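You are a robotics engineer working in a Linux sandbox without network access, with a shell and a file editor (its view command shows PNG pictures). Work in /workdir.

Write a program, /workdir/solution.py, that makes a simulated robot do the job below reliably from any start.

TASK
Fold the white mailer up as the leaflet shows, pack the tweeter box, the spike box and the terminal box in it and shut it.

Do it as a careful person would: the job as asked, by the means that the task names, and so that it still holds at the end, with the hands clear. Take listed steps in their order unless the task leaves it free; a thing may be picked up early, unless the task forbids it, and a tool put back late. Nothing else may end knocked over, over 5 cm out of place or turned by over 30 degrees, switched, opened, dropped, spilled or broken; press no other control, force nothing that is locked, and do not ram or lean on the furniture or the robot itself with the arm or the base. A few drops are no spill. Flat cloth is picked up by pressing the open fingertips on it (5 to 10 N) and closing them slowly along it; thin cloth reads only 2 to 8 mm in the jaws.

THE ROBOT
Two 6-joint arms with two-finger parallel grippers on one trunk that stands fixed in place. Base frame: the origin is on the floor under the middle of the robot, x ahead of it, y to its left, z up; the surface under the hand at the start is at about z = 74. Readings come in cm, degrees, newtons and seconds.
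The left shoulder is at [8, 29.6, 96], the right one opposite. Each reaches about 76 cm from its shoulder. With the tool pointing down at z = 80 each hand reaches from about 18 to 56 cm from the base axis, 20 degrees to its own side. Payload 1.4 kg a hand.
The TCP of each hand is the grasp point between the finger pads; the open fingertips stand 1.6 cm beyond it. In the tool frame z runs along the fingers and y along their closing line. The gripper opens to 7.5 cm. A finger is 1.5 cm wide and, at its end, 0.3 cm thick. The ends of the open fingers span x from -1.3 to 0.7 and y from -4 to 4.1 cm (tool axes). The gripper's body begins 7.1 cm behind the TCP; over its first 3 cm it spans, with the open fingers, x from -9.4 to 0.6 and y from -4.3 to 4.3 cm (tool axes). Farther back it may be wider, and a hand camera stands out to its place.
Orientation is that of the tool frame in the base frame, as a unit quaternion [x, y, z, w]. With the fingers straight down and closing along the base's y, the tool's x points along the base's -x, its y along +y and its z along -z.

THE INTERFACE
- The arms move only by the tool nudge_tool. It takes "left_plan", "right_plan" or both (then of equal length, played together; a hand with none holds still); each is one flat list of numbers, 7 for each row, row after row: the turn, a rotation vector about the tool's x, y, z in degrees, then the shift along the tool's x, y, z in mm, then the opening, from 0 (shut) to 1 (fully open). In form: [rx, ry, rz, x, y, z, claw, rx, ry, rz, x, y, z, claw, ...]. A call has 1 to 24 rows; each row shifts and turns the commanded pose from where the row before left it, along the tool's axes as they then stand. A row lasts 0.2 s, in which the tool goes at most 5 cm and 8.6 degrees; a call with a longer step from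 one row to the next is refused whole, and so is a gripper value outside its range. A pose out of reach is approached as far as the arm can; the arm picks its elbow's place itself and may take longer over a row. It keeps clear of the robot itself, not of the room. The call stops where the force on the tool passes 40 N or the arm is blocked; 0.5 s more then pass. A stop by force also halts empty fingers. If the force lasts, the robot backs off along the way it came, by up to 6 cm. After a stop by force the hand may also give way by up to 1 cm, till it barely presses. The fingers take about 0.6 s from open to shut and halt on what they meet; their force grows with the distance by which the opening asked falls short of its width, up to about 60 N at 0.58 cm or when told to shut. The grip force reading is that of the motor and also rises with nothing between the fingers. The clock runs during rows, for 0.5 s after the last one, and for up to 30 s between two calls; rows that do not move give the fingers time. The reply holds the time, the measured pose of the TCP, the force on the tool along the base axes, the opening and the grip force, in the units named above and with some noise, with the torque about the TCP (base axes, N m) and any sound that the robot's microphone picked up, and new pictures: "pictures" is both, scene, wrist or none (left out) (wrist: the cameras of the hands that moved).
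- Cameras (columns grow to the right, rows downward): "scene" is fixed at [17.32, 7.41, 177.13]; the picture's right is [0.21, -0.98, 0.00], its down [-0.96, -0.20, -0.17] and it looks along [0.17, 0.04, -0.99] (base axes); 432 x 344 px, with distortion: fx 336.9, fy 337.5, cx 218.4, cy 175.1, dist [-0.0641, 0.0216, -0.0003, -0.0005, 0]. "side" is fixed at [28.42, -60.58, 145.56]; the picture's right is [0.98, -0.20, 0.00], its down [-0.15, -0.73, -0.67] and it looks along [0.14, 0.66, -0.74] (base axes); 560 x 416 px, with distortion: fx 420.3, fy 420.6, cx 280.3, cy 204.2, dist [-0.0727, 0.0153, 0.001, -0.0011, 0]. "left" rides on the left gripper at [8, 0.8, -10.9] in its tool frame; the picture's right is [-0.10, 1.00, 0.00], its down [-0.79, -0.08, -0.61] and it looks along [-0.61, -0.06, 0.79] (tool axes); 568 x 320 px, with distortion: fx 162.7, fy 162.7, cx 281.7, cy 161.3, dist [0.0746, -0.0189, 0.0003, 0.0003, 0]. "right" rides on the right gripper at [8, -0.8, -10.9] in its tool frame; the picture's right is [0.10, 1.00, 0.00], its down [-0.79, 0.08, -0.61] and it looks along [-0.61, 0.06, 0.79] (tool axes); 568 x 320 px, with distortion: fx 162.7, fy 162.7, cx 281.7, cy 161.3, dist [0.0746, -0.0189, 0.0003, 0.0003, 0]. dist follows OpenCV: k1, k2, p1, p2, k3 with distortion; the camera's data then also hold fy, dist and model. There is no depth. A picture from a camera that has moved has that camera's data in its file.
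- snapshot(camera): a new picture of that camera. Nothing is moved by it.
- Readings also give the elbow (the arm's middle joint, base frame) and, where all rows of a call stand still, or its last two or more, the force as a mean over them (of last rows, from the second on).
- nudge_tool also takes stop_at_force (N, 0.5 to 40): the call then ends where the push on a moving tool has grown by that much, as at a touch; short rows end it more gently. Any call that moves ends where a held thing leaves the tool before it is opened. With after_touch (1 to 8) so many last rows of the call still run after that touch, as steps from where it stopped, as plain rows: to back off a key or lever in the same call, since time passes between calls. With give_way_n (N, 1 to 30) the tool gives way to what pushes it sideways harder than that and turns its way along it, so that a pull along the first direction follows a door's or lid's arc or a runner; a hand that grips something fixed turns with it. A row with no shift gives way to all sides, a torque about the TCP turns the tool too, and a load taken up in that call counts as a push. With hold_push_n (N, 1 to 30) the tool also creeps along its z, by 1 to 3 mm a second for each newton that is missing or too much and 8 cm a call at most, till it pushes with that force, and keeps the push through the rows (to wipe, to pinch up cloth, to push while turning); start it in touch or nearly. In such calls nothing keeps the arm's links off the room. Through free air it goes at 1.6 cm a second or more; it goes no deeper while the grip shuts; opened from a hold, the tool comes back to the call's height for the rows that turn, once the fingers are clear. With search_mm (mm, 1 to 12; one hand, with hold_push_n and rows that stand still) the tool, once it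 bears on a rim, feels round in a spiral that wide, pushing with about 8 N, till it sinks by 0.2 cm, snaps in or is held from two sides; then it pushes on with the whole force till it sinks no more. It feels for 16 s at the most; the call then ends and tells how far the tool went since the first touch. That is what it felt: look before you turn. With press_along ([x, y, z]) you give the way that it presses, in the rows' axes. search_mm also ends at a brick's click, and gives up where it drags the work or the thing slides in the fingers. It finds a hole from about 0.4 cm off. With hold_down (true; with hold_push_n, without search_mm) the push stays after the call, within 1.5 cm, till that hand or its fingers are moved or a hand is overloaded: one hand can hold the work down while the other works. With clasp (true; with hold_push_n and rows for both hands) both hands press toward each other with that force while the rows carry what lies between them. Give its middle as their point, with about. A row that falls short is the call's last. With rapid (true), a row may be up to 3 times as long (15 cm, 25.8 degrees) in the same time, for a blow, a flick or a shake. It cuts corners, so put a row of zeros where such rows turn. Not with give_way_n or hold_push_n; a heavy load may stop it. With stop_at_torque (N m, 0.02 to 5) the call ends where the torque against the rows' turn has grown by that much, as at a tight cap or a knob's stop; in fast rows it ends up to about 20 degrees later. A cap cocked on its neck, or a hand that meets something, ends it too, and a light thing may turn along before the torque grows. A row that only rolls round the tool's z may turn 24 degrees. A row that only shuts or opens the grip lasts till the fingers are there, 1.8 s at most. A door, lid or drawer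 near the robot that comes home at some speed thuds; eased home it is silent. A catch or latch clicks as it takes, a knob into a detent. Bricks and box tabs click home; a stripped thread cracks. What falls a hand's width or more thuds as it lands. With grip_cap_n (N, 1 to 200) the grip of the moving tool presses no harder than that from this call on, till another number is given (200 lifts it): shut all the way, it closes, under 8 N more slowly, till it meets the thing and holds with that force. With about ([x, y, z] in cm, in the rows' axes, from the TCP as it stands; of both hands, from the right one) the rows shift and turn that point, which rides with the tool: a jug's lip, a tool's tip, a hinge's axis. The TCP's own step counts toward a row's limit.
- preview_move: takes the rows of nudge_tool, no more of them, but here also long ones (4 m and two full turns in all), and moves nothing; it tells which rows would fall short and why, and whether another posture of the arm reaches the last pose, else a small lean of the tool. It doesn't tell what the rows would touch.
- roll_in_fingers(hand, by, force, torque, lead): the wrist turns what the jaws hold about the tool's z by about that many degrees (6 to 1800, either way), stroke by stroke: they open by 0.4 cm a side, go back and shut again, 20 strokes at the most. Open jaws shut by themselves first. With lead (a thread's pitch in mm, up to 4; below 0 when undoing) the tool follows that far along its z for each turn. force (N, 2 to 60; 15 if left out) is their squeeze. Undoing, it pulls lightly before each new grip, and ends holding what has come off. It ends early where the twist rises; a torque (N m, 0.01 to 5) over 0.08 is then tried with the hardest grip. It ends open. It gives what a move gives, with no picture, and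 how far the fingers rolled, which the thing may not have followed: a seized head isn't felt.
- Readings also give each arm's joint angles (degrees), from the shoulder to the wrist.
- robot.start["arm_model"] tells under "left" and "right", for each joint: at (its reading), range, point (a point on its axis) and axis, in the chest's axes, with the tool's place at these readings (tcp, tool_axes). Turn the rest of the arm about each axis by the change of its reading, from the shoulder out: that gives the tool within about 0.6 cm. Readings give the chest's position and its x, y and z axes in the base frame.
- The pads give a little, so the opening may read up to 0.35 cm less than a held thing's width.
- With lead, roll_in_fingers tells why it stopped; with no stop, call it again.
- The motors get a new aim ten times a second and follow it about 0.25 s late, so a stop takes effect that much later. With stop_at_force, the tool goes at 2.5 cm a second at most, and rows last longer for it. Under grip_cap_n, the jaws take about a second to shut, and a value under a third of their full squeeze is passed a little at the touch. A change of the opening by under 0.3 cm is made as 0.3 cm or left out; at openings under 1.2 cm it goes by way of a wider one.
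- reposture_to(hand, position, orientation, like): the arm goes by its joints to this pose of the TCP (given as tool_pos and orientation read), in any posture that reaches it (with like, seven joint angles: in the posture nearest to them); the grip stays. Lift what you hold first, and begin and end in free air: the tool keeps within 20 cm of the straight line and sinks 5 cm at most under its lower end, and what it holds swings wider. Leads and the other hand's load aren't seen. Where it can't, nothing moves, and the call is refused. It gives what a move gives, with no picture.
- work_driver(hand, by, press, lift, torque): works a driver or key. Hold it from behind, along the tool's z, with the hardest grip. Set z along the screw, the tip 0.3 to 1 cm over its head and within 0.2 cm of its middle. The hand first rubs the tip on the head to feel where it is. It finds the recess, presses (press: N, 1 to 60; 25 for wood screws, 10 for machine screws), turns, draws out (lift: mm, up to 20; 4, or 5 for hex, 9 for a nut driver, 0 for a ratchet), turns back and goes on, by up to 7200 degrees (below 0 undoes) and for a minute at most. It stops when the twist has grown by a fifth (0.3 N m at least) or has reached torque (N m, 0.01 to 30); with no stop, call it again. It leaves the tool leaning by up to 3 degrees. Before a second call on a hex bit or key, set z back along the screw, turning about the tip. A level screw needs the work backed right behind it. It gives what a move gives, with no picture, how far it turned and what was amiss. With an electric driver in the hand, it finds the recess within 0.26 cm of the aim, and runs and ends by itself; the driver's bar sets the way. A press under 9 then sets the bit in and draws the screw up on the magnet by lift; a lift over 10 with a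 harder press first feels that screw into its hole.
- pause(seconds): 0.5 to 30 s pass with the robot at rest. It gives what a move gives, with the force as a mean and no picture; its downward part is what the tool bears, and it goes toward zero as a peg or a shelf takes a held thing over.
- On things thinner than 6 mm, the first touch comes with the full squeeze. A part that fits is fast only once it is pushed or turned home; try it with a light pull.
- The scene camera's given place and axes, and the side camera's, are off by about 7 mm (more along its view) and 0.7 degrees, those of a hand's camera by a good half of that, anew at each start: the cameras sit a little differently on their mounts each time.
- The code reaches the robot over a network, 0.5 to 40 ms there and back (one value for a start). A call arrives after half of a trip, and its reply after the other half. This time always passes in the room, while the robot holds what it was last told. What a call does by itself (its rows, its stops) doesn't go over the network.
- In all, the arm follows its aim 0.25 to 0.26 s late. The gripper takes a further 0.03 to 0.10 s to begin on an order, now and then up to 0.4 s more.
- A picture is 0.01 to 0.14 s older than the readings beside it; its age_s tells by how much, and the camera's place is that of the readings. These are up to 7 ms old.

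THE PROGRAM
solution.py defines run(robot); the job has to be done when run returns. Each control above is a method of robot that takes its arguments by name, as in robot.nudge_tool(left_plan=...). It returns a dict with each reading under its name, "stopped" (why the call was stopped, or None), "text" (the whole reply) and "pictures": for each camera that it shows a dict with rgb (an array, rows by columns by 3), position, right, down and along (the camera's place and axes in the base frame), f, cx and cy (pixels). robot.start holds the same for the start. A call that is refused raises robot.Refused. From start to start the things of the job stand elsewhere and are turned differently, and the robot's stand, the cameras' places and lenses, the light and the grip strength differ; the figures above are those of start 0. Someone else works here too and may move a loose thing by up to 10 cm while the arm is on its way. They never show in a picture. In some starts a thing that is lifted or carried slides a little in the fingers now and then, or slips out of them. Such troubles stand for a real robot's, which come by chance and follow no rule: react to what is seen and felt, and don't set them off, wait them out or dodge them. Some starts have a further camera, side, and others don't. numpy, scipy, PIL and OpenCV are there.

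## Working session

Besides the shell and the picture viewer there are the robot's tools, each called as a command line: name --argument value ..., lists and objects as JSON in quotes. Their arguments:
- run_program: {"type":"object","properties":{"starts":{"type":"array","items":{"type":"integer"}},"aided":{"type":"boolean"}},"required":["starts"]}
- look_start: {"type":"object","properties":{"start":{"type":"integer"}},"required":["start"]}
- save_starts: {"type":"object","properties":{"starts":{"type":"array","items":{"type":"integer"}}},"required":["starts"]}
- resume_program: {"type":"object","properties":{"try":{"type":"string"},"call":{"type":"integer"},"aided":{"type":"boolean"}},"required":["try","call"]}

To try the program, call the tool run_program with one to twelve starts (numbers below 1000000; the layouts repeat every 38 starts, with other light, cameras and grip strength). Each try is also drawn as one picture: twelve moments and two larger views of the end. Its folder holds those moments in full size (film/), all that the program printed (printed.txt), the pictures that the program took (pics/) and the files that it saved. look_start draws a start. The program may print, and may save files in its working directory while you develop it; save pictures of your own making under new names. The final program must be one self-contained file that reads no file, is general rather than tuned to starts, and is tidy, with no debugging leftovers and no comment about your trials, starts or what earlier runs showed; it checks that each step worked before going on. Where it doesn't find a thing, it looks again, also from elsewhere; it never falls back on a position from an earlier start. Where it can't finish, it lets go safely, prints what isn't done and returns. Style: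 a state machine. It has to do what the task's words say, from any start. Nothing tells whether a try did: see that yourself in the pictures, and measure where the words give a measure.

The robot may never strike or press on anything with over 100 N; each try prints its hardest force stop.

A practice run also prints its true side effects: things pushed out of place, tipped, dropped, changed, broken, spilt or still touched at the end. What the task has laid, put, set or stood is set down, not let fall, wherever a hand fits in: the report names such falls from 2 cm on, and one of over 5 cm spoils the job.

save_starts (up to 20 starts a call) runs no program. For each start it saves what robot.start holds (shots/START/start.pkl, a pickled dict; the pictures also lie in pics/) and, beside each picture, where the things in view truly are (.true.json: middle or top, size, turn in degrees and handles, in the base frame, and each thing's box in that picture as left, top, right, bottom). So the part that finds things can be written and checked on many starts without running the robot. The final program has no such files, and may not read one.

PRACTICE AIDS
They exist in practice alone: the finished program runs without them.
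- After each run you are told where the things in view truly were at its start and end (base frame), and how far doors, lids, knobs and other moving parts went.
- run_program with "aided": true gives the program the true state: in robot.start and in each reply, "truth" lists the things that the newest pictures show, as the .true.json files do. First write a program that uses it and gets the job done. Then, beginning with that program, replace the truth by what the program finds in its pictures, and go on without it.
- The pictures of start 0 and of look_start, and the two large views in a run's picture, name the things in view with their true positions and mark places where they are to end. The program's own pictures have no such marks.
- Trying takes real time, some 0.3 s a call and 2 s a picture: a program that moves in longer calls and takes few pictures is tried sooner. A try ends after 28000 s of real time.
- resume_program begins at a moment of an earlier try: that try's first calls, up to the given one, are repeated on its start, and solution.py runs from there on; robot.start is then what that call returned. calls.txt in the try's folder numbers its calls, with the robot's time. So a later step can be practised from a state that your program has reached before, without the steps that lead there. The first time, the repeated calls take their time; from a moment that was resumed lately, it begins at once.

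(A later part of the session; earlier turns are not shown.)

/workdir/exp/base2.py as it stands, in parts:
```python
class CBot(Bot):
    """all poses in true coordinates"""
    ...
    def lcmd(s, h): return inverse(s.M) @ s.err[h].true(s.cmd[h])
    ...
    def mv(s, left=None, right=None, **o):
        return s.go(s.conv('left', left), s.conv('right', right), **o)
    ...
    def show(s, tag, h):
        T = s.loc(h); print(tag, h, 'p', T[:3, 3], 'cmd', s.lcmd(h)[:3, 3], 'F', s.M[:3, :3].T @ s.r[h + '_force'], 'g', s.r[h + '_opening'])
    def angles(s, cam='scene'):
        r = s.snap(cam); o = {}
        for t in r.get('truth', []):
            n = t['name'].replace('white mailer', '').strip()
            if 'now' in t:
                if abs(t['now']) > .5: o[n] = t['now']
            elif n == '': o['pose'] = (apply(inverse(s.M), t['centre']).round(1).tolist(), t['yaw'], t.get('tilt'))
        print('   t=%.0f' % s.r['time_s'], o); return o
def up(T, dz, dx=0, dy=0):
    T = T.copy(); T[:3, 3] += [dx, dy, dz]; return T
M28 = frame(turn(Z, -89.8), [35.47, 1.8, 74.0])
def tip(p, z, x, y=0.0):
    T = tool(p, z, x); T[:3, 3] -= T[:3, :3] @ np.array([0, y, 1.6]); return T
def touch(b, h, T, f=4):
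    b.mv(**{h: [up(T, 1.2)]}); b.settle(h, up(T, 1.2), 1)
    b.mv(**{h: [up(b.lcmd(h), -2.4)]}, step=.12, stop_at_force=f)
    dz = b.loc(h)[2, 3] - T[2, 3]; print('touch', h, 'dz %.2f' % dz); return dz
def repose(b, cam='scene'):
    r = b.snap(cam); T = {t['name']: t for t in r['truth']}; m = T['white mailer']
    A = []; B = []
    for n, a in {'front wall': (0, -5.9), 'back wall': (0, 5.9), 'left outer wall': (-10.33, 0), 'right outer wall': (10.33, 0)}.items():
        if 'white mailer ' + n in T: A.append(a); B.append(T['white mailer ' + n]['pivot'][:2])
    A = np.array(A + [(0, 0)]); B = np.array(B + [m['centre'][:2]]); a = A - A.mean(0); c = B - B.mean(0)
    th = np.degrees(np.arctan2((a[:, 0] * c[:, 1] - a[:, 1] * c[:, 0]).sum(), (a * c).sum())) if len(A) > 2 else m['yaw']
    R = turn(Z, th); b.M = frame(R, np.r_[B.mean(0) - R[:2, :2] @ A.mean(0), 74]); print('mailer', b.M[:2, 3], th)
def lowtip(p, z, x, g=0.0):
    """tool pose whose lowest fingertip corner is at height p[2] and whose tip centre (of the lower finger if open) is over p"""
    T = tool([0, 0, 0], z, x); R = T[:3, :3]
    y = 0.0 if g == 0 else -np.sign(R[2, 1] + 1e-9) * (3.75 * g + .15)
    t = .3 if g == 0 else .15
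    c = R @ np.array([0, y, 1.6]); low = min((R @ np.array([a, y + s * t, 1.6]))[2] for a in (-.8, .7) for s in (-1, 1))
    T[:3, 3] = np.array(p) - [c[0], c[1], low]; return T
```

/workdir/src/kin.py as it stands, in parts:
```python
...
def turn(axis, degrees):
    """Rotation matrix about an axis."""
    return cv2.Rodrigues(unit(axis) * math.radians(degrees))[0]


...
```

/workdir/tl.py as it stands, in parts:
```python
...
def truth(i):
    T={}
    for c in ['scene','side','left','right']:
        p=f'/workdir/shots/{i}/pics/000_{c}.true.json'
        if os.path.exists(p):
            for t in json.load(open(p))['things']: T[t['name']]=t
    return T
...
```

```bash
cd /workdir; ls; ls exp src runs tmp; cat exp/base.py exp/base2.py; cat mx.sh
```

```text
__pycache__
exp
mk.sh
mock.py
mont.py
mx.sh
pics
runs
shots
solution.py
src
start0
tl.py
tmp
exp:
base.py
base2.py
e1.py
e2.py
e3.py
e4.py
e5.py

runs:
003_start0
004_start28
005_start28
006_start28
007_start28
008_start28
009_start28
010_start28
011_start28
012_start28
013_start28
014_start28

src:
calib.py
kin.py

tmp:
a.png
avg.py
b.png
cal.py
cal2.py
cal28.pkl
cal3.py
cal4.py
m0.png
m12.png
m24.png
m36.png
ref.npy
x28.pkl
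import re, pickle, os, sys, json
np.set_printoptions(precision=2, suppress=True, linewidth=160)

def tool(p, z, x):
    z = unit(z); x = unit(np.asarray(x, float) - z * (z @ np.asarray(x, float)))
    return frame(np.column_stack([x, np.cross(z, x), z]), p)

class Bot:
    def __init__(s, robot):
        s.robot = robot; s.r = dict(robot.start); s.log = []
        model = robot.start.get('arm_model') or pickle.load(open('/workdir/shots/0/start.pkl', 'rb'))['arm_model']
        s.kin = {h: Kinematics(model[h], frame(None, [0, 0, 96])) for h in HANDS}
        s.cmd = {h: s.pose(h) for h in HANDS}
        s.g = {h: min(1, s.r[h + '_opening'] / 7.5) for h in HANDS}
        s.n = 0
    def pose(s, h): return frame(Rot.from_quat(s.r[h + '_orientation']).as_matrix(), s.r[h + '_tool_pos'])
    def q(s, h): return np.array(s.r[h + '_joint angles'])[Kinematics.USED]
    def take(s, r):
        s.r.update(r); s.n += 1
        return r
    def path(s, h, way, step=3.0, deg=7.0):
        out = []; T = s.cmd[h]; g = s.g[h]
        for w in way:
            T1, g1, n = (list(w) + [None] * 3)[:3] if isinstance(w, tuple) else (w, None, None)
            T1 = T if T1 is None else T1; g1 = g if g1 is None else g1
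            d, a = gap(T, T1); n = max(n or 1, math.ceil(d / step), math.ceil(a / deg))
            out += [(blend(T, T1, k / n), g + (g1 - g) * k / n) for k in range(1, n + 1)]
            T, g = T1, g1
        return out
    def go(s, left=None, right=None, step=3.0, deg=7.0, pics=None, **o):
        P = {h: s.path(h, w if isinstance(w, list) else [w], step, deg) for h, w in zip(HANDS, (left, right)) if w is not None}
        n = max(len(p) for p in P.values())
        for h in P:
            P[h] += [P[h][-1]] * (n - len(P[h]))
            m = min((s.kin[h].solve(T)[1], k) for k, (T, g) in enumerate(P[h]))
            if m[0] < 0: print('  !! margin', h, m, s.kin[h].solve(P[h][m[1]][0])[0]); assert m[0] > -3
        for i in range(0, n, 24):
            a = {}
            for h in P:
                T = s.cmd[h]; rows = []
                for T1, g in P[h][i:i + 24]:
                    D = inverse(T) @ T1; rows += list(np.degrees(rotvec(D[:3, :3]))) + list(10 * D[:3, 3]) + [min(1, max(0, g))]; T = T1
                a[h + '_plan'] = [float(v) for v in rows]; s.cmd[h] = T; s.g[h] = g
            if pics and i + 24 >= n: a['pictures'] = pics
            r = s.take(s.robot.nudge_tool(**a, **o))
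            if r['stopped'] or 'hold_push_n' in o or 'give_way_n' in o:
                if r['stopped'] and 'as much as was asked' not in r['stopped']: print('  stopped:', r['stopped'])
                for h in P: s.cmd[h] = s.pose(h)
                if r['stopped']: break
        for l in r['text'].split('\n'):
            if not re.match(r'(time_s|chest|(left|right)(_| joints allow))', l) and 'as much as was asked' not in l: print('  >>', l[:260])
        return r
    def snap(s, cam):
        r = s.take(s.robot.snapshot(camera=cam)); return r
    def keep(s, tag, r):
        s.log.append((tag, dict(s.r), r.get('pictures'), {h: s.cmd[h].copy() for h in HANDS}))
        pickle.dump(s.log, open('log.pkl', 'wb'))

class CBot(Bot):
    """all poses in true coordinates"""
    def __init__(s, robot, st, M):
        s.cal = False
        Bot.__init__(s, robot)
        s.err = {h: ArmErrors(s.kin[h]) for h in HANDS}
        for h, x in pickle.load(open(f'/workdir/tmp/x{st}.pkl', 'rb')).items(): s.err[h].x = x
        s.M = M
    def true(s, h): return s.err[h].true(s.pose(h))
    def loc(s, h): return inverse(s.M) @ s.true(h)
    def lcmd(s, h): return inverse(s.M) @ s.err[h].true(s.cmd[h])
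    def conv(s, h, w):
        if w is None: return None
        out = []
        for x in (w if isinstance(w, list) else [w]):
            x = x if isinstance(x, tuple) else (x,)
            out.append((None if x[0] is None else s.err[h].read(s.M @ x[0]),) + x[1:])
        return out
    def mv(s, left=None, right=None, **o):
        return s.go(s.conv('left', left), s.conv('right', right), **o)
    def settle(s, h, T, n=3, tol=0.08):
        goal = s.err[h].read(s.M @ T)
        for k in range(n):
            e = goal[:3, 3] - s.pose(h)[:3, 3]
            if np.linalg.norm(e) < tol: break
            C = s.cmd[h].copy(); C[:3, 3] += e; s.go(**{h: C})
    def show(s, tag, h):
        T = s.loc(h); print(tag, h, 'p', T[:3, 3], 'cmd', s.lcmd(h)[:3, 3], 'F', s.M[:3, :3].T @ s.r[h + '_force'], 'g', s.r[h + '_opening'])
    def angles(s, cam='scene'):
        r = s.snap(cam); o = {}
        for t in r.get('truth', []):
            n = t['name'].replace('white mailer', '').strip()
            if 'now' in t:
                if abs(t['now']) > .5: o[n] = t['now']
            elif n == '': o['pose'] = (apply(inverse(s.M), t['centre']).round(1).tolist(), t['yaw'], t.get('tilt'))
        print('   t=%.0f' % s.r['time_s'], o); return o
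def up(T, dz, dx=0, dy=0):
    T = T.copy(); T[:3, 3] += [dx, dy, dz]; return T
M28 = frame(turn(Z, -89.8), [35.47, 1.8, 74.0])
def tip(p, z, x, y=0.0):
    T = tool(p, z, x); T[:3, 3] -= T[:3, :3] @ np.array([0, y, 1.6]); return T
def touch(b, h, T, f=4):
    b.mv(**{h: [up(T, 1.2)]}); b.settle(h, up(T, 1.2), 1)
    b.mv(**{h: [up(b.lcmd(h), -2.4)]}, step=.12, stop_at_force=f)
    dz = b.loc(h)[2, 3] - T[2, 3]; print('touch', h, 'dz %.2f' % dz); return dz
def repose(b, cam='scene'):
    r = b.snap(cam); T = {t['name']: t for t in r['truth']}; m = T['white mailer']
    A = []; B = []
    for n, a in {'front wall': (0, -5.9), 'back wall': (0, 5.9), 'left outer wall': (-10.33, 0), 'right outer wall': (10.33, 0)}.items():
        if 'white mailer ' + n in T: A.append(a); B.append(T['white mailer ' + n]['pivot'][:2])
    A = np.array(A + [(0, 0)]); B = np.array(B + [m['centre'][:2]]); a = A - A.mean(0); c = B - B.mean(0)
    th = np.degrees(np.arctan2((a[:, 0] * c[:, 1] - a[:, 1] * c[:, 0]).sum(), (a * c).sum())) if len(A) > 2 else m['yaw']
    R = turn(Z, th); b.M = frame(R, np.r_[B.mean(0) - R[:2, :2] @ A.mean(0), 74]); print('mailer', b.M[:2, 3], th)
def lowtip(p, z, x, g=0.0):
    """tool pose whose lowest fingertip corner is at height p[2] and whose tip centre (of the lower finger if open) is over p"""
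    T = tool([0, 0, 0], z, x); R = T[:3, :3]
    y = 0.0 if g == 0 else -np.sign(R[2, 1] + 1e-9) * (3.75 * g + .15)
    t = .3 if g == 0 else .15
    c = R @ np.array([0, y, 1.6]); low = min((R @ np.array([a, y + s * t, 1.6]))[2] for a in (-.8, .7) for s in (-1, 1))
    T[:3, 3] = np.array(p) - [c[0], c[1], low]; return T
#!/bin/bash
cd /workdir; ./mk.sh src/kin.py src/calib.py exp/base.py exp/base2.py exp/$1.py; python3 mock.py ${2:-28} 2>&1 | grep -a '!!\|Error\|line \|mock done'
```

```bash
cd /workdir; cat src/kin.py src/calib.py; cat exp/e3.py exp/e4.py; cat mont.py
```

```text
import math
import numpy as np
import cv2
from scipy.optimize import least_squares
from scipy.spatial.transform import Rotation as Rot

X, Y, Z = np.eye(3)
HANDS = ("left", "right")


def unit(v):
    v = np.asarray(v, float)
    return v / np.linalg.norm(v)


def turn(axis, degrees):
    """Rotation matrix about an axis."""
    return cv2.Rodrigues(unit(axis) * math.radians(degrees))[0]


def rotvec(R):
    return Rot.from_matrix(R).as_rotvec()


def frame(R=None, p=None):
    T = np.eye(4)
    if R is not None:
        T[:3, :3] = R
    if p is not None:
        T[:3, 3] = p
    return T


def inverse(T):
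    return frame(T[:3, :3].T, -T[:3, :3].T @ T[:3, 3])


def apply(T, points):
    return np.asarray(points, float) @ T[:3, :3].T + T[:3, 3]


def hinge(point, axis, degrees):
    R = turn(axis, degrees)
    return frame(R, np.asarray(point, float) - R @ np.asarray(point, float))


def twist(x, about=(0, 0, 0)):
    """Small rigid motion: rotation vector x[:3] (radians) about a point, then shift x[3:]."""
    R = cv2.Rodrigues(np.array(x[:3], float))[0]
    return frame(R, np.asarray(about, float) - R @ np.asarray(about, float) + x[3:6])


def blend(A, B, s):
    R = A[:3, :3] @ cv2.Rodrigues(rotvec(A[:3, :3].T @ B[:3, :3]) * s)[0]
    return frame(R, A[:3, 3] + s * (B[:3, 3] - A[:3, 3]))


def gap(A, B):
    """Distance (cm) and angle (degrees) between two poses."""
    cos = (np.trace(A[:3, :3].T @ B[:3, :3]) - 1) / 2
    return np.linalg.norm(A[:3, 3] - B[:3, 3]), math.degrees(math.acos(max(-1.0, min(1.0, cos))))


def wrap(degrees):
    return (degrees + 180.0) % 360.0 - 180.0


class Kinematics:
    """Forward and inverse kinematics of one arm, from the model that the robot gives."""
    USED = [0, 1, 3, 4, 5, 6]

    def __init__(self, model, chest):
        self.at = np.array(model["at"], float)[self.USED]
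        self.range = np.array(model["range"], float)[self.USED]
        self.points = apply(chest, np.array(model["point"])[self.USED])
        self.axes = np.array([unit(a) for a in np.array(model["axis"])[self.USED] @ chest[:3, :3].T])
        tool = Rot.from_matrix(np.array(model["tool_axes"]).T).as_matrix()
        self.tool = chest @ frame(tool, model["tcp"])
        p, a = self.points, self.axes
        wrist = p[5] + a[5] * ((p[4] - p[5]) @ a[5])
        self.wrist_in_tool = apply(inverse(self.tool), wrist)
        out = np.cross(a[1], Z)
        self.heading = math.degrees(math.atan2(out[1], out[0]))
        self.shoulder_out = (p[1] - p[0]) @ out
        self.lengths, self.slopes = [], []
        for v in (p[2] - p[1], p[3] - p[2], wrist - p[3]):
            self.lengths.append(math.hypot(v @ out, v[2]))
            self.slopes.append(math.degrees(math.atan2(v[2], v @ out)))
        self.swing_sign = 1.0 if a[4] @ out > 0 else -1.0

    def links(self, q):
        """The motion of each link away from the model's own posture."""
        T, out = np.eye(4), []
        for point, axis, change in zip(self.points, self.axes, q - self.at):
            T = T @ hinge(point, axis, change)
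            out.append(T)
        return out

    def forward(self, q):
        return self.links(q)[-1] @ self.tool

    def solve(self, T):
        """Joint angles for a tool pose and their least margin to a limit (degrees; below 0 out of reach)."""
        wrist = apply(T, self.wrist_in_tool)
        d = wrist - self.points[0]
        heading = math.atan2(d[1], d[0])
        out = np.array([math.cos(heading), math.sin(heading), 0.0])
        side = np.array([-out[1], out[0], 0.0])
        z = T[:3, 2]
        slope = math.atan2(z[2], z @ out)
        if slope > math.pi / 2:
            slope -= 2 * math.pi
        a, b, c = self.lengths
        r = d @ out - self.shoulder_out - c * math.cos(slope)
        h = wrist[2] - self.points[1][2] - c * math.sin(slope)
        reach = math.hypot(r, h)
        short = max(reach - (a + b), 0.0)
        reach = min(max(reach, 3.0), a + b)
        base = math.atan2(h, r)
        upper = base + math.acos(min(1.0, (a * a + reach * reach - b * b) / (2 * a * reach)))
        fore = base - math.acos(min(1.0, (b * b + reach * reach - a * a) / (2 * b * reach)))
        d1, d2, d3 = (s0 - math.degrees(s) for s0, s in zip(self.slopes, (upper, fore, slope)))
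        q = self.at.copy()
        q[0] += wrap(math.degrees(heading) - self.heading) * self.axes[0][2]
        q[1:4] += d1, d2 - d1, d3 - d2
        q[4] = 90.0 + self.swing_sign * math.degrees(math.asin(max(-1.0, min(1.0, z @ side))))
        swing_axis = np.cross(out * math.cos(slope) + Z * math.sin(slope), side)
        q[5] = math.degrees(math.atan2(-swing_axis @ T[:3, 1], -swing_axis @ T[:3, 0])) * self.swing_sign
        margin = min((q - self.range[:, 0]).min(), (self.range[:, 1] - q).min())
        return q, margin - 5 * short


class ArmErrors:
    """Where the tool truly is for given motor readings: joint offsets, mount, sag and play, learnt from pictures."""
    MASSES = (1.47, 0.98, 0.47, 0.37, 0.7)
    OFFSET, SHIFT, TILT, SAG, PLAY = slice(0, 6), slice(6, 9), slice(9, 11), slice(11, 15), slice(15, 17)
    CAMERA = slice(17, 23)
    MEAN = np.array([0.0] * 11 + [0.04, 0.12, 0.35, 0.5] + [0.12, 0.15] + [0.0] * 6)
    SPREAD = np.array([2.0] * 6 + [1.2] * 3 + [0.7] * 2 + [0.04, 0.06, 0.25, 0.4] + [0.1] * 2 + [0.3] * 3 + [0.3] * 3)

    def __init__(self, kin):
        self.kin = kin
        self.x = self.MEAN.copy()
        self.views = []

    def load(self, q):
        """Gravity's torque on the four lifting joints, about its usual value (N m)."""
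        kin, L = self.kin, self.kin.links(q)
        p = kin.points
        centres = np.array([apply(L[1], (p[1] + p[2]) / 2), apply(L[2], (p[2] + p[3]) / 2), apply(L[3], p[4]),
                            apply(L[4], p[5]), apply(L[5] @ kin.tool, [-4.4, 0, -9])])
        out = np.zeros(4)
        for j in range(1, 5):
            lever = np.array(self.MASSES[j - 1:]) @ (centres[j - 1:] - apply(L[j], p[j]))
            axis = L[j][:3, :3] @ kin.axes[j]
            out[j - 1] = 0.0981 * (lever[0] * axis[1] - lever[1] * axis[0])
        return out - [9.0, 4.8, 0.0, 0.0]

    def predict(self, x, q, load):
        q = q + x[self.OFFSET]
        q[1:5] += x[self.SAG] * load
        q[3:5] += x[self.PLAY] * np.tanh(load[2:] / 0.1)
        mount = twist(np.r_[np.radians(x[self.TILT]), 0, x[self.SHIFT]], self.kin.points[0])
        return mount @ self.kin.forward(q)

    def true(self, read):
        """The true tool pose for a pose as read."""
        q = self.kin.solve(read)[0]
        return self.predict(self.x, q, self.load(q)) @ inverse(self.kin.forward(q)) @ read

    def read(self, true):
        """The reading at which the tool truly has this pose."""
        read = true
        for _ in range(3):
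            read = read @ inverse(self.true(read)) @ true
        return read

    def mounted(self, x, camera_in_tool):
        c = x[self.CAMERA]
        return camera_in_tool @ twist(np.r_[np.radians(c[:3]), c[3:]])

    def camera(self, read, camera_as_read):
        return self.true(read) @ self.mounted(self.x, inverse(read) @ camera_as_read)

    def add_view(self, read, camera_as_read, camera_true):
        q = self.kin.solve(read)[0]
        self.views.append((q, self.load(q), inverse(self.kin.forward(q)) @ read,
                           inverse(read) @ camera_as_read, camera_true))

    def misfit(self, x):
        out = []
        for q, load, rest, camera_in_tool, seen in self.views:
            tool = self.predict(x, q, load) @ rest
            D = inverse(tool) @ seen @ inverse(self.mounted(x, camera_in_tool))
            out.append(np.r_[D[:3, 3] / 0.07, np.degrees(cv2.Rodrigues(D[:3, :3])[0].ravel()) / 0.15])
        return np.array(out)

    def fit(self):
        self.x = least_squares(lambda x: np.r_[self.misfit(x).ravel(), (x - self.MEAN) / self.SPREAD],
                               self.x, loss="soft_l1", f_scale=2.0, max_nfev=12).x
def run(robot):
    b = CBot(robot, 28, M28)
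    H = tip([2.5, 4, .28], [.65, 0, -1], -X)
    P = lambda y, z: tip([3.5, y, z], [-.35, .0, -1], X)
    b.mv(left=[(up(H, 8), 0)], right=[(up(P(-14, 8), 0, 8), 0)], step=4)
    touch(b, 'left', H)
    b.mv(left=up(b.lcmd('left'), -1))
    b.mv(left=up(b.lcmd("left"), 0, 0, 4), step=.5)
    b.mv(left=up(b.lcmd('left'), -2.3, 0, -.6)); b.show('press', 'left')
    repose(b)
    dz = touch(b, 'right', P(-14.2, 0)); b.show('touch', 'right')
    for y in (-13.0, -12.3, -11.7):
        b.mv(right=P(y, dz - .2), pics='wrist', step=.3); b.show('in', 'right')
    b.angles('side')
    for a in (10, 20, 30):
        r = 5.8; b.mv(right=P(-5.9 - r * math.cos(math.radians(a)), dz + r * math.sin(math.radians(a))), step=.3, pics='wrist'); b.show('arc', 'right'); b.angles('side')
    b.mv(right=P(-9., 4), step=.4, pics='wrist'); b.show('arc', 'right'); b.angles('side')
    b.mv(right=P(-13.5, 2), step=.6); b.angles('side')
def run(robot):
    b = CBot(robot, 28, M28)
    H = tip([6, 0, .28], [.65, 0, -1], -X)
    b.mv(left=[(up(H, 8), 0)], right=[(tip([27, 0, 8], -Z, -Y), 0)], step=4)
    touch(b, 'left', H)
    b.mv(left=up(b.lcmd('left'), -2.5)); b.show('press', 'left')
    H0 = b.lcmd('left')
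    for tilt, g in ((0, 0), (25, 0), (40, .7)):
        repose(b)
        H0 = b.lcmd('left')
        P = lambda x, z: lowtip([x, 0, z], turn(Y, tilt) @ -Z, -Y, g)
        b.mv(right=(P(26.5, 4), g))
        dz = touch(b, 'right', P(26.5, 0)); b.show('touch', 'right')
        b.mv(right=P(25.2, dz - .2), step=.3); b.show('in', 'right')
        b.mv(right=P(23.2, dz - .2), left=up(H0, 0, 1.5), step=.3); b.show('in', 'right'); b.show('in', 'left')
        for z in (.7, 1.4, 2.5):
            b.mv(right=P(23.0, dz + z), step=.2, pics='wrist'); b.show('up', 'right'); 
            print('    ', {t['name'][13:]: t['now'] for t in b.r['truth'] if abs(t.get('now', 0)) > .3})
        b.mv(right=P(27, 2.5), left=H0, step=1)
        o = b.angles()
        if len(o) > 1: break
"""mont.py RUN cam x0,y0,x1,y1|all scale cols [first:last]"""
import sys,glob,cv2,numpy as np,os
d=sorted(glob.glob(f'/workdir/runs/{sys.argv[1]}*'))[-1] if sys.argv[1]!='L' else sorted(glob.glob('/workdir/runs/*'))[-1]
fs=sorted(f for c in sys.argv[2].split(',') for f in (glob.glob(f'{d}/pics/*_{c}.png') if c!='film' else glob.glob(f'{d}/film/*.png')))
if len(sys.argv)>6:
    a=sys.argv[6]; fs=eval(f'fs[{a}]') if ':' in a else [fs[int(k)] for k in a.split(',')]
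sc=float(sys.argv[4]);cols=int(sys.argv[5]);ims=[]
for f in fs:
    im=cv2.imread(f)
    if 'left.' in f or 'right.' in f: im=im[::-1,::-1]
    if sys.argv[3]!='all': x0,y0,x1,y1=map(int,sys.argv[3].split(',')); im=im[y0:y1,x0:x1]
    im=cv2.resize(im,None,fx=sc,fy=sc,interpolation=cv2.INTER_CUBIC); cv2.putText(im,os.path.basename(f)[:-4],(3,14),0,.45,(0,0,255),1); ims.append(im)
H=max(i.shape[0] for i in ims);W=max(i.shape[1] for i in ims)
ims=[np.pad(i,((0,H-i.shape[0]),(0,W-i.shape[1]),(0,0))) for i in ims]
while len(ims)%cols: ims.append(ims[0]*0)
o=np.vstack([np.hstack(ims[k:k+cols]) for k in range(0,len(ims),cols)]); cv2.imwrite('/workdir/tmp/a.png',o); print(d,len(fs),o.shape)
```

View /workdir/start0/pics/000_side.png

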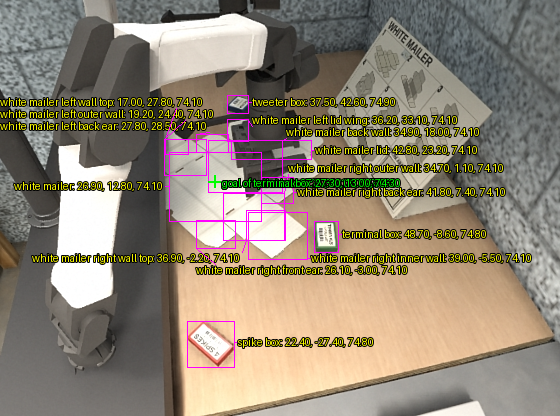

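```bash
cd /workdir; python3 -c "
from tl import *
import json
T=truth(28)
for t in (T if isinstance(T,list) else T.values()): print(json.dumps(t)[:420])
" | head -30; cat runs/011*/printed.txt | tail -30; cat tl.py
```

```text
{"name": "white mailer", "centre": [35.5, 1.8, 74.1], "size": [20.6, 11.8, 0.3], "yaw": -90.0, "tilt": 0, "foot_top_z": [74.0, 74.3], "box": [487, 96, 598, 159]}
{"name": "tweeter box", "centre": [50.2, 34.7, 74.9], "size": [5.6, 5.6, 1.8], "yaw": 11.0, "tilt": 0, "foot_top_z": [74.0, 75.8], "box": [588, 189, 597, 204]}
{"name": "white mailer inside", "top": [35.9, 1.8, 74.3], "size": [16.2, 9.1], "yaw": -90.0}
{"name": "spike box", "centre": [58.6, -23.6, 74.8], "size": [7.5, 4.0, 1.6], "yaw": 80.0, "tilt": 0, "foot_top_z": [74.0, 75.6], "box": [368, 189, 399, 207]}
{"name": "terminal box", "centre": [41.7, -29.9, 74.8], "size": [7.0, 4.5, 1.6], "yaw": 43.0, "tilt": 0, "foot_top_z": [74.0, 75.6], "box": [369, 128, 406, 163]}
{"name": "white mailer left outer wall", "centre": [35.4, 15.8, 74.1], "moves": "turns", "axis": [1.0, 0.0, 0.0], "pivot": [35.4, 12.1, 74.1], "now": -0.0, "shut_open": [90.0, 0.0], "box": [574, 135, 598, 161]}
{"name": "white mailer left front ear", "centre": [26.0, 14.4, 74.1], "handles": [[26.4, 16.5, 74.1]], "moves": "turns", "axis": [1.0, 0.0, 0.0], "pivot": [25.8, 11.8, 74.1], "now": -0.0, "shut_open": [90.0, 0.0]}
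{"name": "white mailer left wall top", "centre": [35.4, 19.8, 74.1], "moves": "turns", "axis": [1.0, 0.0, 0.0], "pivot": [35.4, 19.4, 74.1], "now": 0.0, "shut_open": [90.0, 0.0]}
{"name": "red lead", "centre": [36.4, -63.0, 74.3], "corners": [[28.4, -61.0, 74.2], [28.0, -64.7, 74.2], [46.2, -65.4, 74.7], [46.2, -60.6, 74.7]], "top_z": 74.7, "box": [215, 55, 251, 153]}
{"name": "white mailer front wall", "centre": [25.9, 1.8, 74.1], "moves": "turns", "axis": [0.0, 1.0, 0.0], "pivot": [29.6, 1.8, 74.1], "now": -0.0, "shut_open": [90.0, 0.0], "box": [541, 47, 595, 105]}
{"name": "white mailer left back ear", "centre": [44.8, 14.5, 74.1], "handles": [[44.4, 16.5, 74.1]], "moves": "turns", "axis": [1.0, 0.0, 0.0], "pivot": [45.1, 11.8, 74.1], "now": 0.0, "shut_open": [90.0, 0.0], "box": [545, 159, 588, 182]}
{"name": "white mailer left inner wall", "centre": [35.4, 23.7, 74.1], "handles": [[35.4, 26.6, 74.1]], "moves": "turns", "axis": [1.0, 0.0, 0.0], "pivot": [35.4, 20.1, 74.1], "now": 0.0, "shut_open": [90.0, 0.0]}
{"name": "white mailer back wall", "centre": [45.0, 1.8, 74.1], "moves": "turns", "axis": [0.0, -1.0, 0.0], "pivot": [41.4, 1.8, 74.1], "now": -0.0, "shut_open": [90.0, 0.0], "box": [461, 151, 573, 182]}
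{"name": "red plug", "centre": [48.8, -65.4, 74.7], "size": [1.4, 1.4, 5.7], "yaw": -90.0, "tilt": 90, "foot_top_z": [73.9, 75.4]}
{"name": "white mailer right front ear", "centre": [26.1, -10.9, 74.1], "handles": [[26.5, -12.9, 74.1]], "moves": "turns", "axis": [-1.0, 0.0, 0.0], "pivot": [25.9, -8.2, 74.1], "now": -0.0, "shut_open": [90.0, 0.0], "box": [516, 48, 582, 97]}
touch left dz 0.32
press left p [2.46 7.76 1.67] cmd [ 1.55  7.34 -1.36] F [-4.31 -2.18 11.9 ] g 0.0
mailer [37.4   0.88] -88.92637684125073
touch right dz 0.43
touch right p [  3.56 -14.29   1.94] cmd [  3.56 -14.29   1.94] F [ 0.7  -0.01  0.2 ] g 0.0
in right p [  3.88 -13.33   1.94] cmd [  4.03 -13.     1.74] F [-0.11 -0.6   0.7 ] g 0.0
in right p [  3.95 -13.18   1.91] cmd [  4.03 -12.3    1.74] F [ 0.46 -2.11  2.2 ] g 0.0
in right p [  4.04 -12.37   1.93] cmd [  4.03 -11.7    1.74] F [ 1.77 -1.53  0.7 ] g 0.0
   t=20 {'pose': ([-0.0, 1.0, 0.2], -88.0, 0)}
arc right p [  4.23 -12.07   2.31] cmd [  4.03 -11.61   2.95] F [-0.5   0.01 -0.9 ] g 0.0
   t=22 {'pose': ([0.1, 1.2, 0.2], -88.0, 0)}
arc right p [  4.21 -11.83   3.3 ] cmd [  4.03 -11.35   3.93] F [ 0.91  0.28 -1.1 ] g 0.0
   t=23 {'pose': ([0.1, 1.2, 0.2], -88.0, 0)}
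arc right p [  4.3  -11.29   4.18] cmd [  4.03 -10.92   4.84] F [ 0.19 -0.6  -1.1 ] g 0.0
   t=25 {'pose': ([0.1, 1.2, 0.2], -88.0, 0)}
arc right p [ 4.12 -9.16  5.43] cmd [ 4.03 -9.    5.51] F [ 1.67 -1.63  0.4 ] g 0.0
   t=26 {'pose': ([0.1, 1.2, 0.1], -88.0, 0)}
   t=29 {'pose': ([0.1, 1.2, 0.1], -88.0, 0)}
import json,os,pickle,numpy as np,cv2
def truth(i):
    T={}
    for c in ['scene','side','left','right']:
        p=f'/workdir/shots/{i}/pics/000_{c}.true.json'
        if os.path.exists(p):
            for t in json.load(open(p))['things']: T[t['name']]=t
    return T
def start(i): return pickle.load(open(f'/workdir/shots/{i}/start.pkl','rb'))
from scipy.spatial.transform import Rotation as Rot
LOC={'front wall':(0,-5.9),'back wall':(0,5.9),'lid':(0,13.22),'tuck flap':(0,24.66)}
CEN={'front wall':(0,-9.52),'back wall':(0,9.57),'lid':(0,18.96),'tuck flap':(0,27.99)}
for s,n in((-1,'left'),(1,'right')):
    LOC.update({n+' front ear':(s*9.99,-9.63),n+' back ear':(s*9.99,9.63),n+' outer wall':(s*10.33,0),n+' wall top':(s*17.63,0),n+' inner wall':(s*18.31,0),n+' lid wing':(s*9.22,18.78)})
    CEN.update({n+' front ear':(s*12.64,-9.42),n+' back ear':(s*12.64,9.42),n+' outer wall':(s*14.0,0),n+' wall top':(s*17.985,0),n+' inner wall':(s*21.91,0),n+' lid wing':(s*11.94,18.93)})
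def flatpose(T):
    A=[(0,0)];B=[T['white mailer']['centre'][:2]]
    for n in LOC:
        t=T.get('white mailer '+n)
        if t: A+=[LOC[n],CEN[n]];B+=[t['pivot'][:2],t['centre'][:2]]
    A=np.array(A);B=np.array(B);a=A-A.mean(0);b=B-B.mean(0)
    th=np.arctan2((a[:,0]*b[:,1]-a[:,1]*b[:,0]).sum(),(a*b).sum())
    R=np.array([[np.cos(th),-np.sin(th)],[np.sin(th),np.cos(th)]])
    return np.r_[B.mean(0)-R@A.mean(0),th]
def proj(p,P):
    R=np.array([p['right'],p['down'],p['along']]); X=(P-np.array(p['position']))@R.T
    x=X[...,0]/X[...,2]; y=X[...,1]/X[...,2]; k1,k2,p1,p2,k3=p['dist']; r2=x*x+y*y; f=1+k1*r2+k2*r2*r2+k3*r2**3
    return np.stack([p['f']*(x*f+2*p1*x*y+p2*(r2+2*x*x))+p['cx'],p['fy']*(y*f+p1*(r2+2*y*y)+2*p2*x*y)+p['cy']],-1)
```

```bash
cd /workdir; ls runs/012*/ runs/012*/pics | head -60; cat runs/012*/printed.txt | tail -50; python3 mont.py 011 right all 1.0 3
```

```text
runs/012_start28/:
calls.txt
film
film.png
pics
printed.txt
solution.py

runs/012_start28/pics:
000_left.json
000_left.png
000_right.json
000_right.png
000_scene.json
000_scene.png
000_side.json
000_side.png
007_scene.json
007_scene.png
015_right.json
015_right.png
017_right.json
017_right.png
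018_right.json
018_right.png
020_scene.json
020_scene.png
021_scene.json
021_scene.png
029_right.json
029_right.png
030_right.json
030_right.png
032_right.json
032_right.png
034_scene.json
034_scene.png
035_scene.json
035_scene.png
043_right.json
043_right.png
045_right.json
045_right.png
046_right.json
046_right.png
048_scene.json
048_scene.png
touch left dz 0.30
press left p [5.78 0.46 1.68] cmd [ 5.13  0.05 -0.57] F [-5.81 -2.68 13.4 ] g 0.0
mailer [35.8   1.22] -89.46117774293653
touch right dz 0.29
touch right p [26.67  0.24  1.89] cmd [26.67  0.24  1.89] F [-0.1 -0.5  0.4] g 0.0
in right p [25.36  0.12  1.89] cmd [25.2  -0.    1.69] F [ 0.59 -1.11  1.5 ] g 0.0
in right p [23.66 -0.04  1.89] cmd [23.2  -0.    1.69] F [ 1.29 -0.81  1.2 ] g 0.0
in left p [6.67 0.16 2.  ] cmd [ 6.05 -0.3  -0.57] F [-1.11 -0.79  0.6 ] g 0.0
up right p [23.49 -0.38  2.16] cmd [23.   -0.    2.59] F [ 1.   -0.11 -1.3 ] g 0.0
     {}
up right p [23.3  -0.32  2.78] cmd [23.   -0.    3.29] F [ 0.41  0.6  -0.2 ] g 0.0
     {}
up right p [23.27 -0.31  3.81] cmd [23.   -0.    4.39] F [ 0.71  1.19 -1.4 ] g 0.0
     {}
   t=24 {'pose': ([-1.9, 0.3, 0.1], -91.0, 0)}
mailer [36.1   3.06] -90.53685870514737
touch right dz 0.22
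touch right p [27.17  0.01  1.8 ] cmd [27.17  0.01  1.8 ] F [-0.61  0.59  0.5 ] g 0.0
in right p [26.27  0.03  1.77] cmd [25.88 -0.    1.6 ] F [-0.08 -2.    2.2 ] g 0.0
in right p [24.35  0.43  1.84] cmd [23.88 -0.    1.6 ] F [ 0.61 -0.99 -0.3 ] g 0.0
in left p [9.59 0.28 2.36] cmd [ 7.9  -0.5  -0.57] F [-1.   -0.01 -0.5 ] g 0.0
up right p [24.08 -0.08  1.93] cmd [23.68 -0.    2.5 ] F [ 0.1  0.5 -1. ] g 0.0
     {}
up right p [24.   -0.29  2.53] cmd [23.68 -0.    3.2 ] F [ 0.39  0.7  -0.3 ] g 0.0
     {}
up right p [23.98 -0.43  3.8 ] cmd [23.68 -0.    4.3 ] F [ 0.6   0.51 -0.4 ] g 0.0
     {}
   t=40 {'pose': ([-1.9, 0.2, 0.2], -92.0, 0)}
mailer [36.28  5.02] -92.48306430933202
touch right dz 0.25
touch right p [25.41 -0.12  3.35] cmd [25.41 -0.12  3.35] F [ 0.  -0.1  0.1] g 5.22
in right p [24.23  0.09  3.35] cmd [24.1  -0.    3.15] F [1.08 0.45 1.5 ] g 5.22
in right p [22.28  0.18  3.33] cmd [22.1  -0.    3.15] F [0.29 0.31 1.2 ] g 5.22
in left p [11.92  0.48  2.33] cmd [ 9.88 -0.38 -0.57] F [-0.96 -1.04  0.3 ] g 0.0
up right p [22.03  0.01  3.63] cmd [21.9  -0.    4.05] F [0.38 0.42 0.  ] g 5.22
     {}
up right p [21.94 -0.07  4.41] cmd [21.9  -0.    4.75] F [ 0.04  1.4  -1.1 ] g 5.22
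     {}
up right p [21.99 -0.35  5.43] cmd [21.9  -0.    5.85] F [ 0.23 -0.59 -1.1 ] g 5.22
     {}
   t=55 {'pose': ([-2.1, 0.1, 0.1], -95.0, 0)}
/workdir/runs/011_start28 8 (960, 1704, 3)
```

```bash
cd /workdir; cat exp/e5.py; cat runs/014*/printed.txt | tail -30; cat mock.py | head -60
cat > exp/e6.py <<'E'
def run(robot):
    b = CBot(robot, 28, M28)
    H = tip([5, 0, .28], [.45, 0, -1], -X)
    b.mv(left=[(up(H, 8), 0)], right=[(tip([27, 0, 8], -Z, -Y), 0)], step=4)
    touch(b, 'left', H)
    b.mv(left=[(b.lcmd('left'), 0, 12)], hold_push_n=18, hold_down=True); b.show('press', 'left')
    for tilt, g, deep in ((0, 0, 1.5), (12, .5, 1.5), (30, .5, 2.0)):
        repose(b)
        P = lambda x, z: lowtip([x, 0, z], turn(Y, tilt) @ -Z, -Y, g)
        b.mv(right=(P(26.5, 4), g))
        dz = touch(b, 'right', P(26.5, 0)); b.show('touch', 'right')
        b.mv(right=P(25.4, dz - .2), step=.3); b.show('in', 'right')
        b.mv(right=P(25.4 - deep, dz - .2), step=.3); b.angles('side'); b.show('in', 'right'); b.show('in', 'left')
        for z in (.7, 1.4, 2.5):
            b.mv(right=P(25.4 - deep, dz + z), step=.2, pics='wrist'); b.show('up', 'right'); 
            print('    ', {t['name'][13:]: t['now'] for t in b.r['truth'] if abs(t.get('now', 0)) > .3})
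        o = b.angles('side'); b.show('in', 'left')
        if len(o) > 1: break
        b.mv(right=P(27, 2.5), step=1)
E
./mx.sh e6
```

```text
def run(robot):
    b = CBot(robot, 28, M28)
    H = tip([-3, 0, .28], [.2, 0, -1], -X)
    b.mv(left=[(up(H, 8), 0)], right=[(tip([27, 0, 8], -Z, -Y), 0)], step=4)
    for d, mvs in ((1.6, 0), (2.0, 0), (2.6, 0), (2.6, 1), (2.6, 2)):
        b.mv(left=up(H, 1)); b.settle('left', up(H, 1), 1)
        b.mv(left=up(b.lcmd('left'), -d - .9), step=.5); b.show('press %.1f' % d, 'left')
        if mvs == 0:
            b.mv(left=up(b.lcmd('left'), 0, 0, .4)); b.show('  side', 'left')
            b.mv(left=up(b.lcmd('left'), 0, 0, -.4), right=up(b.lcmd('right'), .3)); b.show('  both', 'left')
        if mvs == 1:
            b.mv(left=up(b.lcmd('left'), .3)); b.show('  up .3', 'left')
        if mvs == 2:
            b.mv(left=up(b.lcmd('left'), -.3, 0, 1.5), step=.3); b.show('  down+side', 'left')
            b.mv(left=[up(b.lcmd('left'), -.1), up(b.lcmd('left'), 0, 0, -1.5)], step=.3); b.show('  down,side', 'left')
        b.mv(left=up(b.lcmd('left'), 4)); b.show('  off', 'left'); b.cmd['left'] = b.pose('left')
press 1.6 left p [-3.42  0.03  1.74] cmd [-3.43 -0.27 -0.24] F [-3.51 -2.09  9.4 ] g 0.0
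  side left p [-3.52  0.15  1.73] cmd [-3.43  0.13 -0.24] F [-2.31 -4.09 10.6 ] g 0.0
  both left p [-3.39  0.04  1.75] cmd [-3.43 -0.27 -0.24] F [-0.  -1.2 10.5] g 0.0
  off left p [-3.78 -0.41  3.29] cmd [-3.43 -0.27  3.76] F [ 0.9  1.3 -0.9] g 0.0
press 2.0 left p [-2.95  0.45  1.75] cmd [-3.28  0.06 -0.54] F [-2.21 -2.89 10.3 ] g 0.0
  side left p [-3.02  0.53  1.75] cmd [-3.28  0.46 -0.54] F [-2.31 -4.09  9.7 ] g 0.0
  both left p [-2.91  0.46  1.74] cmd [-3.28  0.06 -0.54] F [-0.7  0.  10.5] g 0.0
  off left p [-3.27 -0.02  3.33] cmd [-3.28  0.06  3.46] F [-1.3 -0.9 -1.4] g 0.0
press 2.6 left p [-2.95  0.31  1.72] cmd [-3.68 -0.33 -1.09] F [-1.61 -2.59 11.1 ] g 0.0
  side left p [-3.07  0.41  1.7 ] cmd [-3.68  0.07 -1.09] F [-3.32 -4.69 12.6 ] g 0.0
  both left p [-2.93  0.3   1.73] cmd [-3.68 -0.33 -1.09] F [-1.41 -1.7  12.9 ] g 0.0
  off left p [-3.4  -0.13  3.06] cmd [-3.68 -0.33  2.91] F [ 1.4  1.3 -0.1] g 0.0
press 2.6 left p [-3.18  0.16  1.68] cmd [-3.44 -0.11 -1.31] F [-3.81 -2.49 14.5 ] g 0.0
  up .3 left p [-3.16  0.15  1.7 ] cmd [-3.44 -0.11 -1.01] F [-1.91 -2.79 13.  ] g 0.0
  off left p [-3.8  -0.46  2.58] cmd [-3.44 -0.11  2.99] F [ 0.   0.  -0.6] g 0.0
press 2.6 left p [-2.76  0.57  1.75] cmd [-3.55 -0.12 -1.1 ] F [-1.41 -1.7   9.6 ] g 0.0
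  down+side left p [-2.89  0.78  1.7 ] cmd [-3.55  1.38 -1.4 ] F [-2.22 -4.89 13.4 ] g 0.0
  down,side left p [-2.7   0.55  1.73] cmd [-3.55 -0.12 -1.4 ] F [-0.91 -2.1  13.8 ] g 0.0
  off left p [-3.02  0.19  3.18] cmd [-3.55 -0.12  2.6 ] F [ 1.41  1.6  -1.2 ] g 0.0
"""offline kinematic stand-in for the robot: python3 mock.py START [log.pkl]"""
import sys, pickle, os, numpy as np
from scipy.spatial.transform import Rotation as Rot
sys.path.insert(0,'/workdir'); import solution as S, tl
class Mock:
    class Refused(Exception): pass
    def __init__(s, st):
        s.st=st; s.start=tl.start(st); s.r={k:v for k,v in s.start.items() if k not in('arm_model',)}; s.r['text']=''
        s.T={h:S.frame(Rot.from_quat(s.r[h+'_orientation']).as_matrix(),s.r[h+'_tool_pos']) for h in S.HANDS}
        s.r['truth']=list(tl.truth(st).values()); s.calls=0
    def nudge_tool(s, left_plan=None, right_plan=None, **o):
        s.r['stopped']=None; s.calls+=1
        for h,p in zip(S.HANDS,(left_plan,right_plan)):
            if p is None: continue
            p=np.reshape(p,(-1,7)); assert len(p)<=24
            if 'stop_at_force' in o: p=p[:max(1,len(p)//2)]; s.r['stopped']='the force on the tool changed by as much as was asked'
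            for row in p:
                assert np.linalg.norm(row[:3])<=8.6 and np.linalg.norm(row[3:6])<=50, row
                s.T[h]=s.T[h]@S.frame(Rot.from_rotvec(np.radians(row[:3])).as_matrix(),row[3:6]/10); s.r[h+'_opening']=7.5*row[6]
            s.r[h+'_tool_pos']=list(s.T[h][:3,3]); s.r[h+'_orientation']=list(Rot.from_matrix(s.T[h][:3,:3]).as_quat())
        s.r['time_s']+=.5+.2*len(p if p is not None else np.reshape(left_plan,(-1,7)))
        return dict(s.r)
    def snapshot(s,camera): return dict(s.r)
    def pause(s,seconds): return dict(s.r)
os.chdir('/workdir/tmp'); m=Mock(int(sys.argv[1])); S.run(m); print('mock done',m.calls,'calls',m.r['time_s'])
mock done 31 calls 51.099999999999994
```

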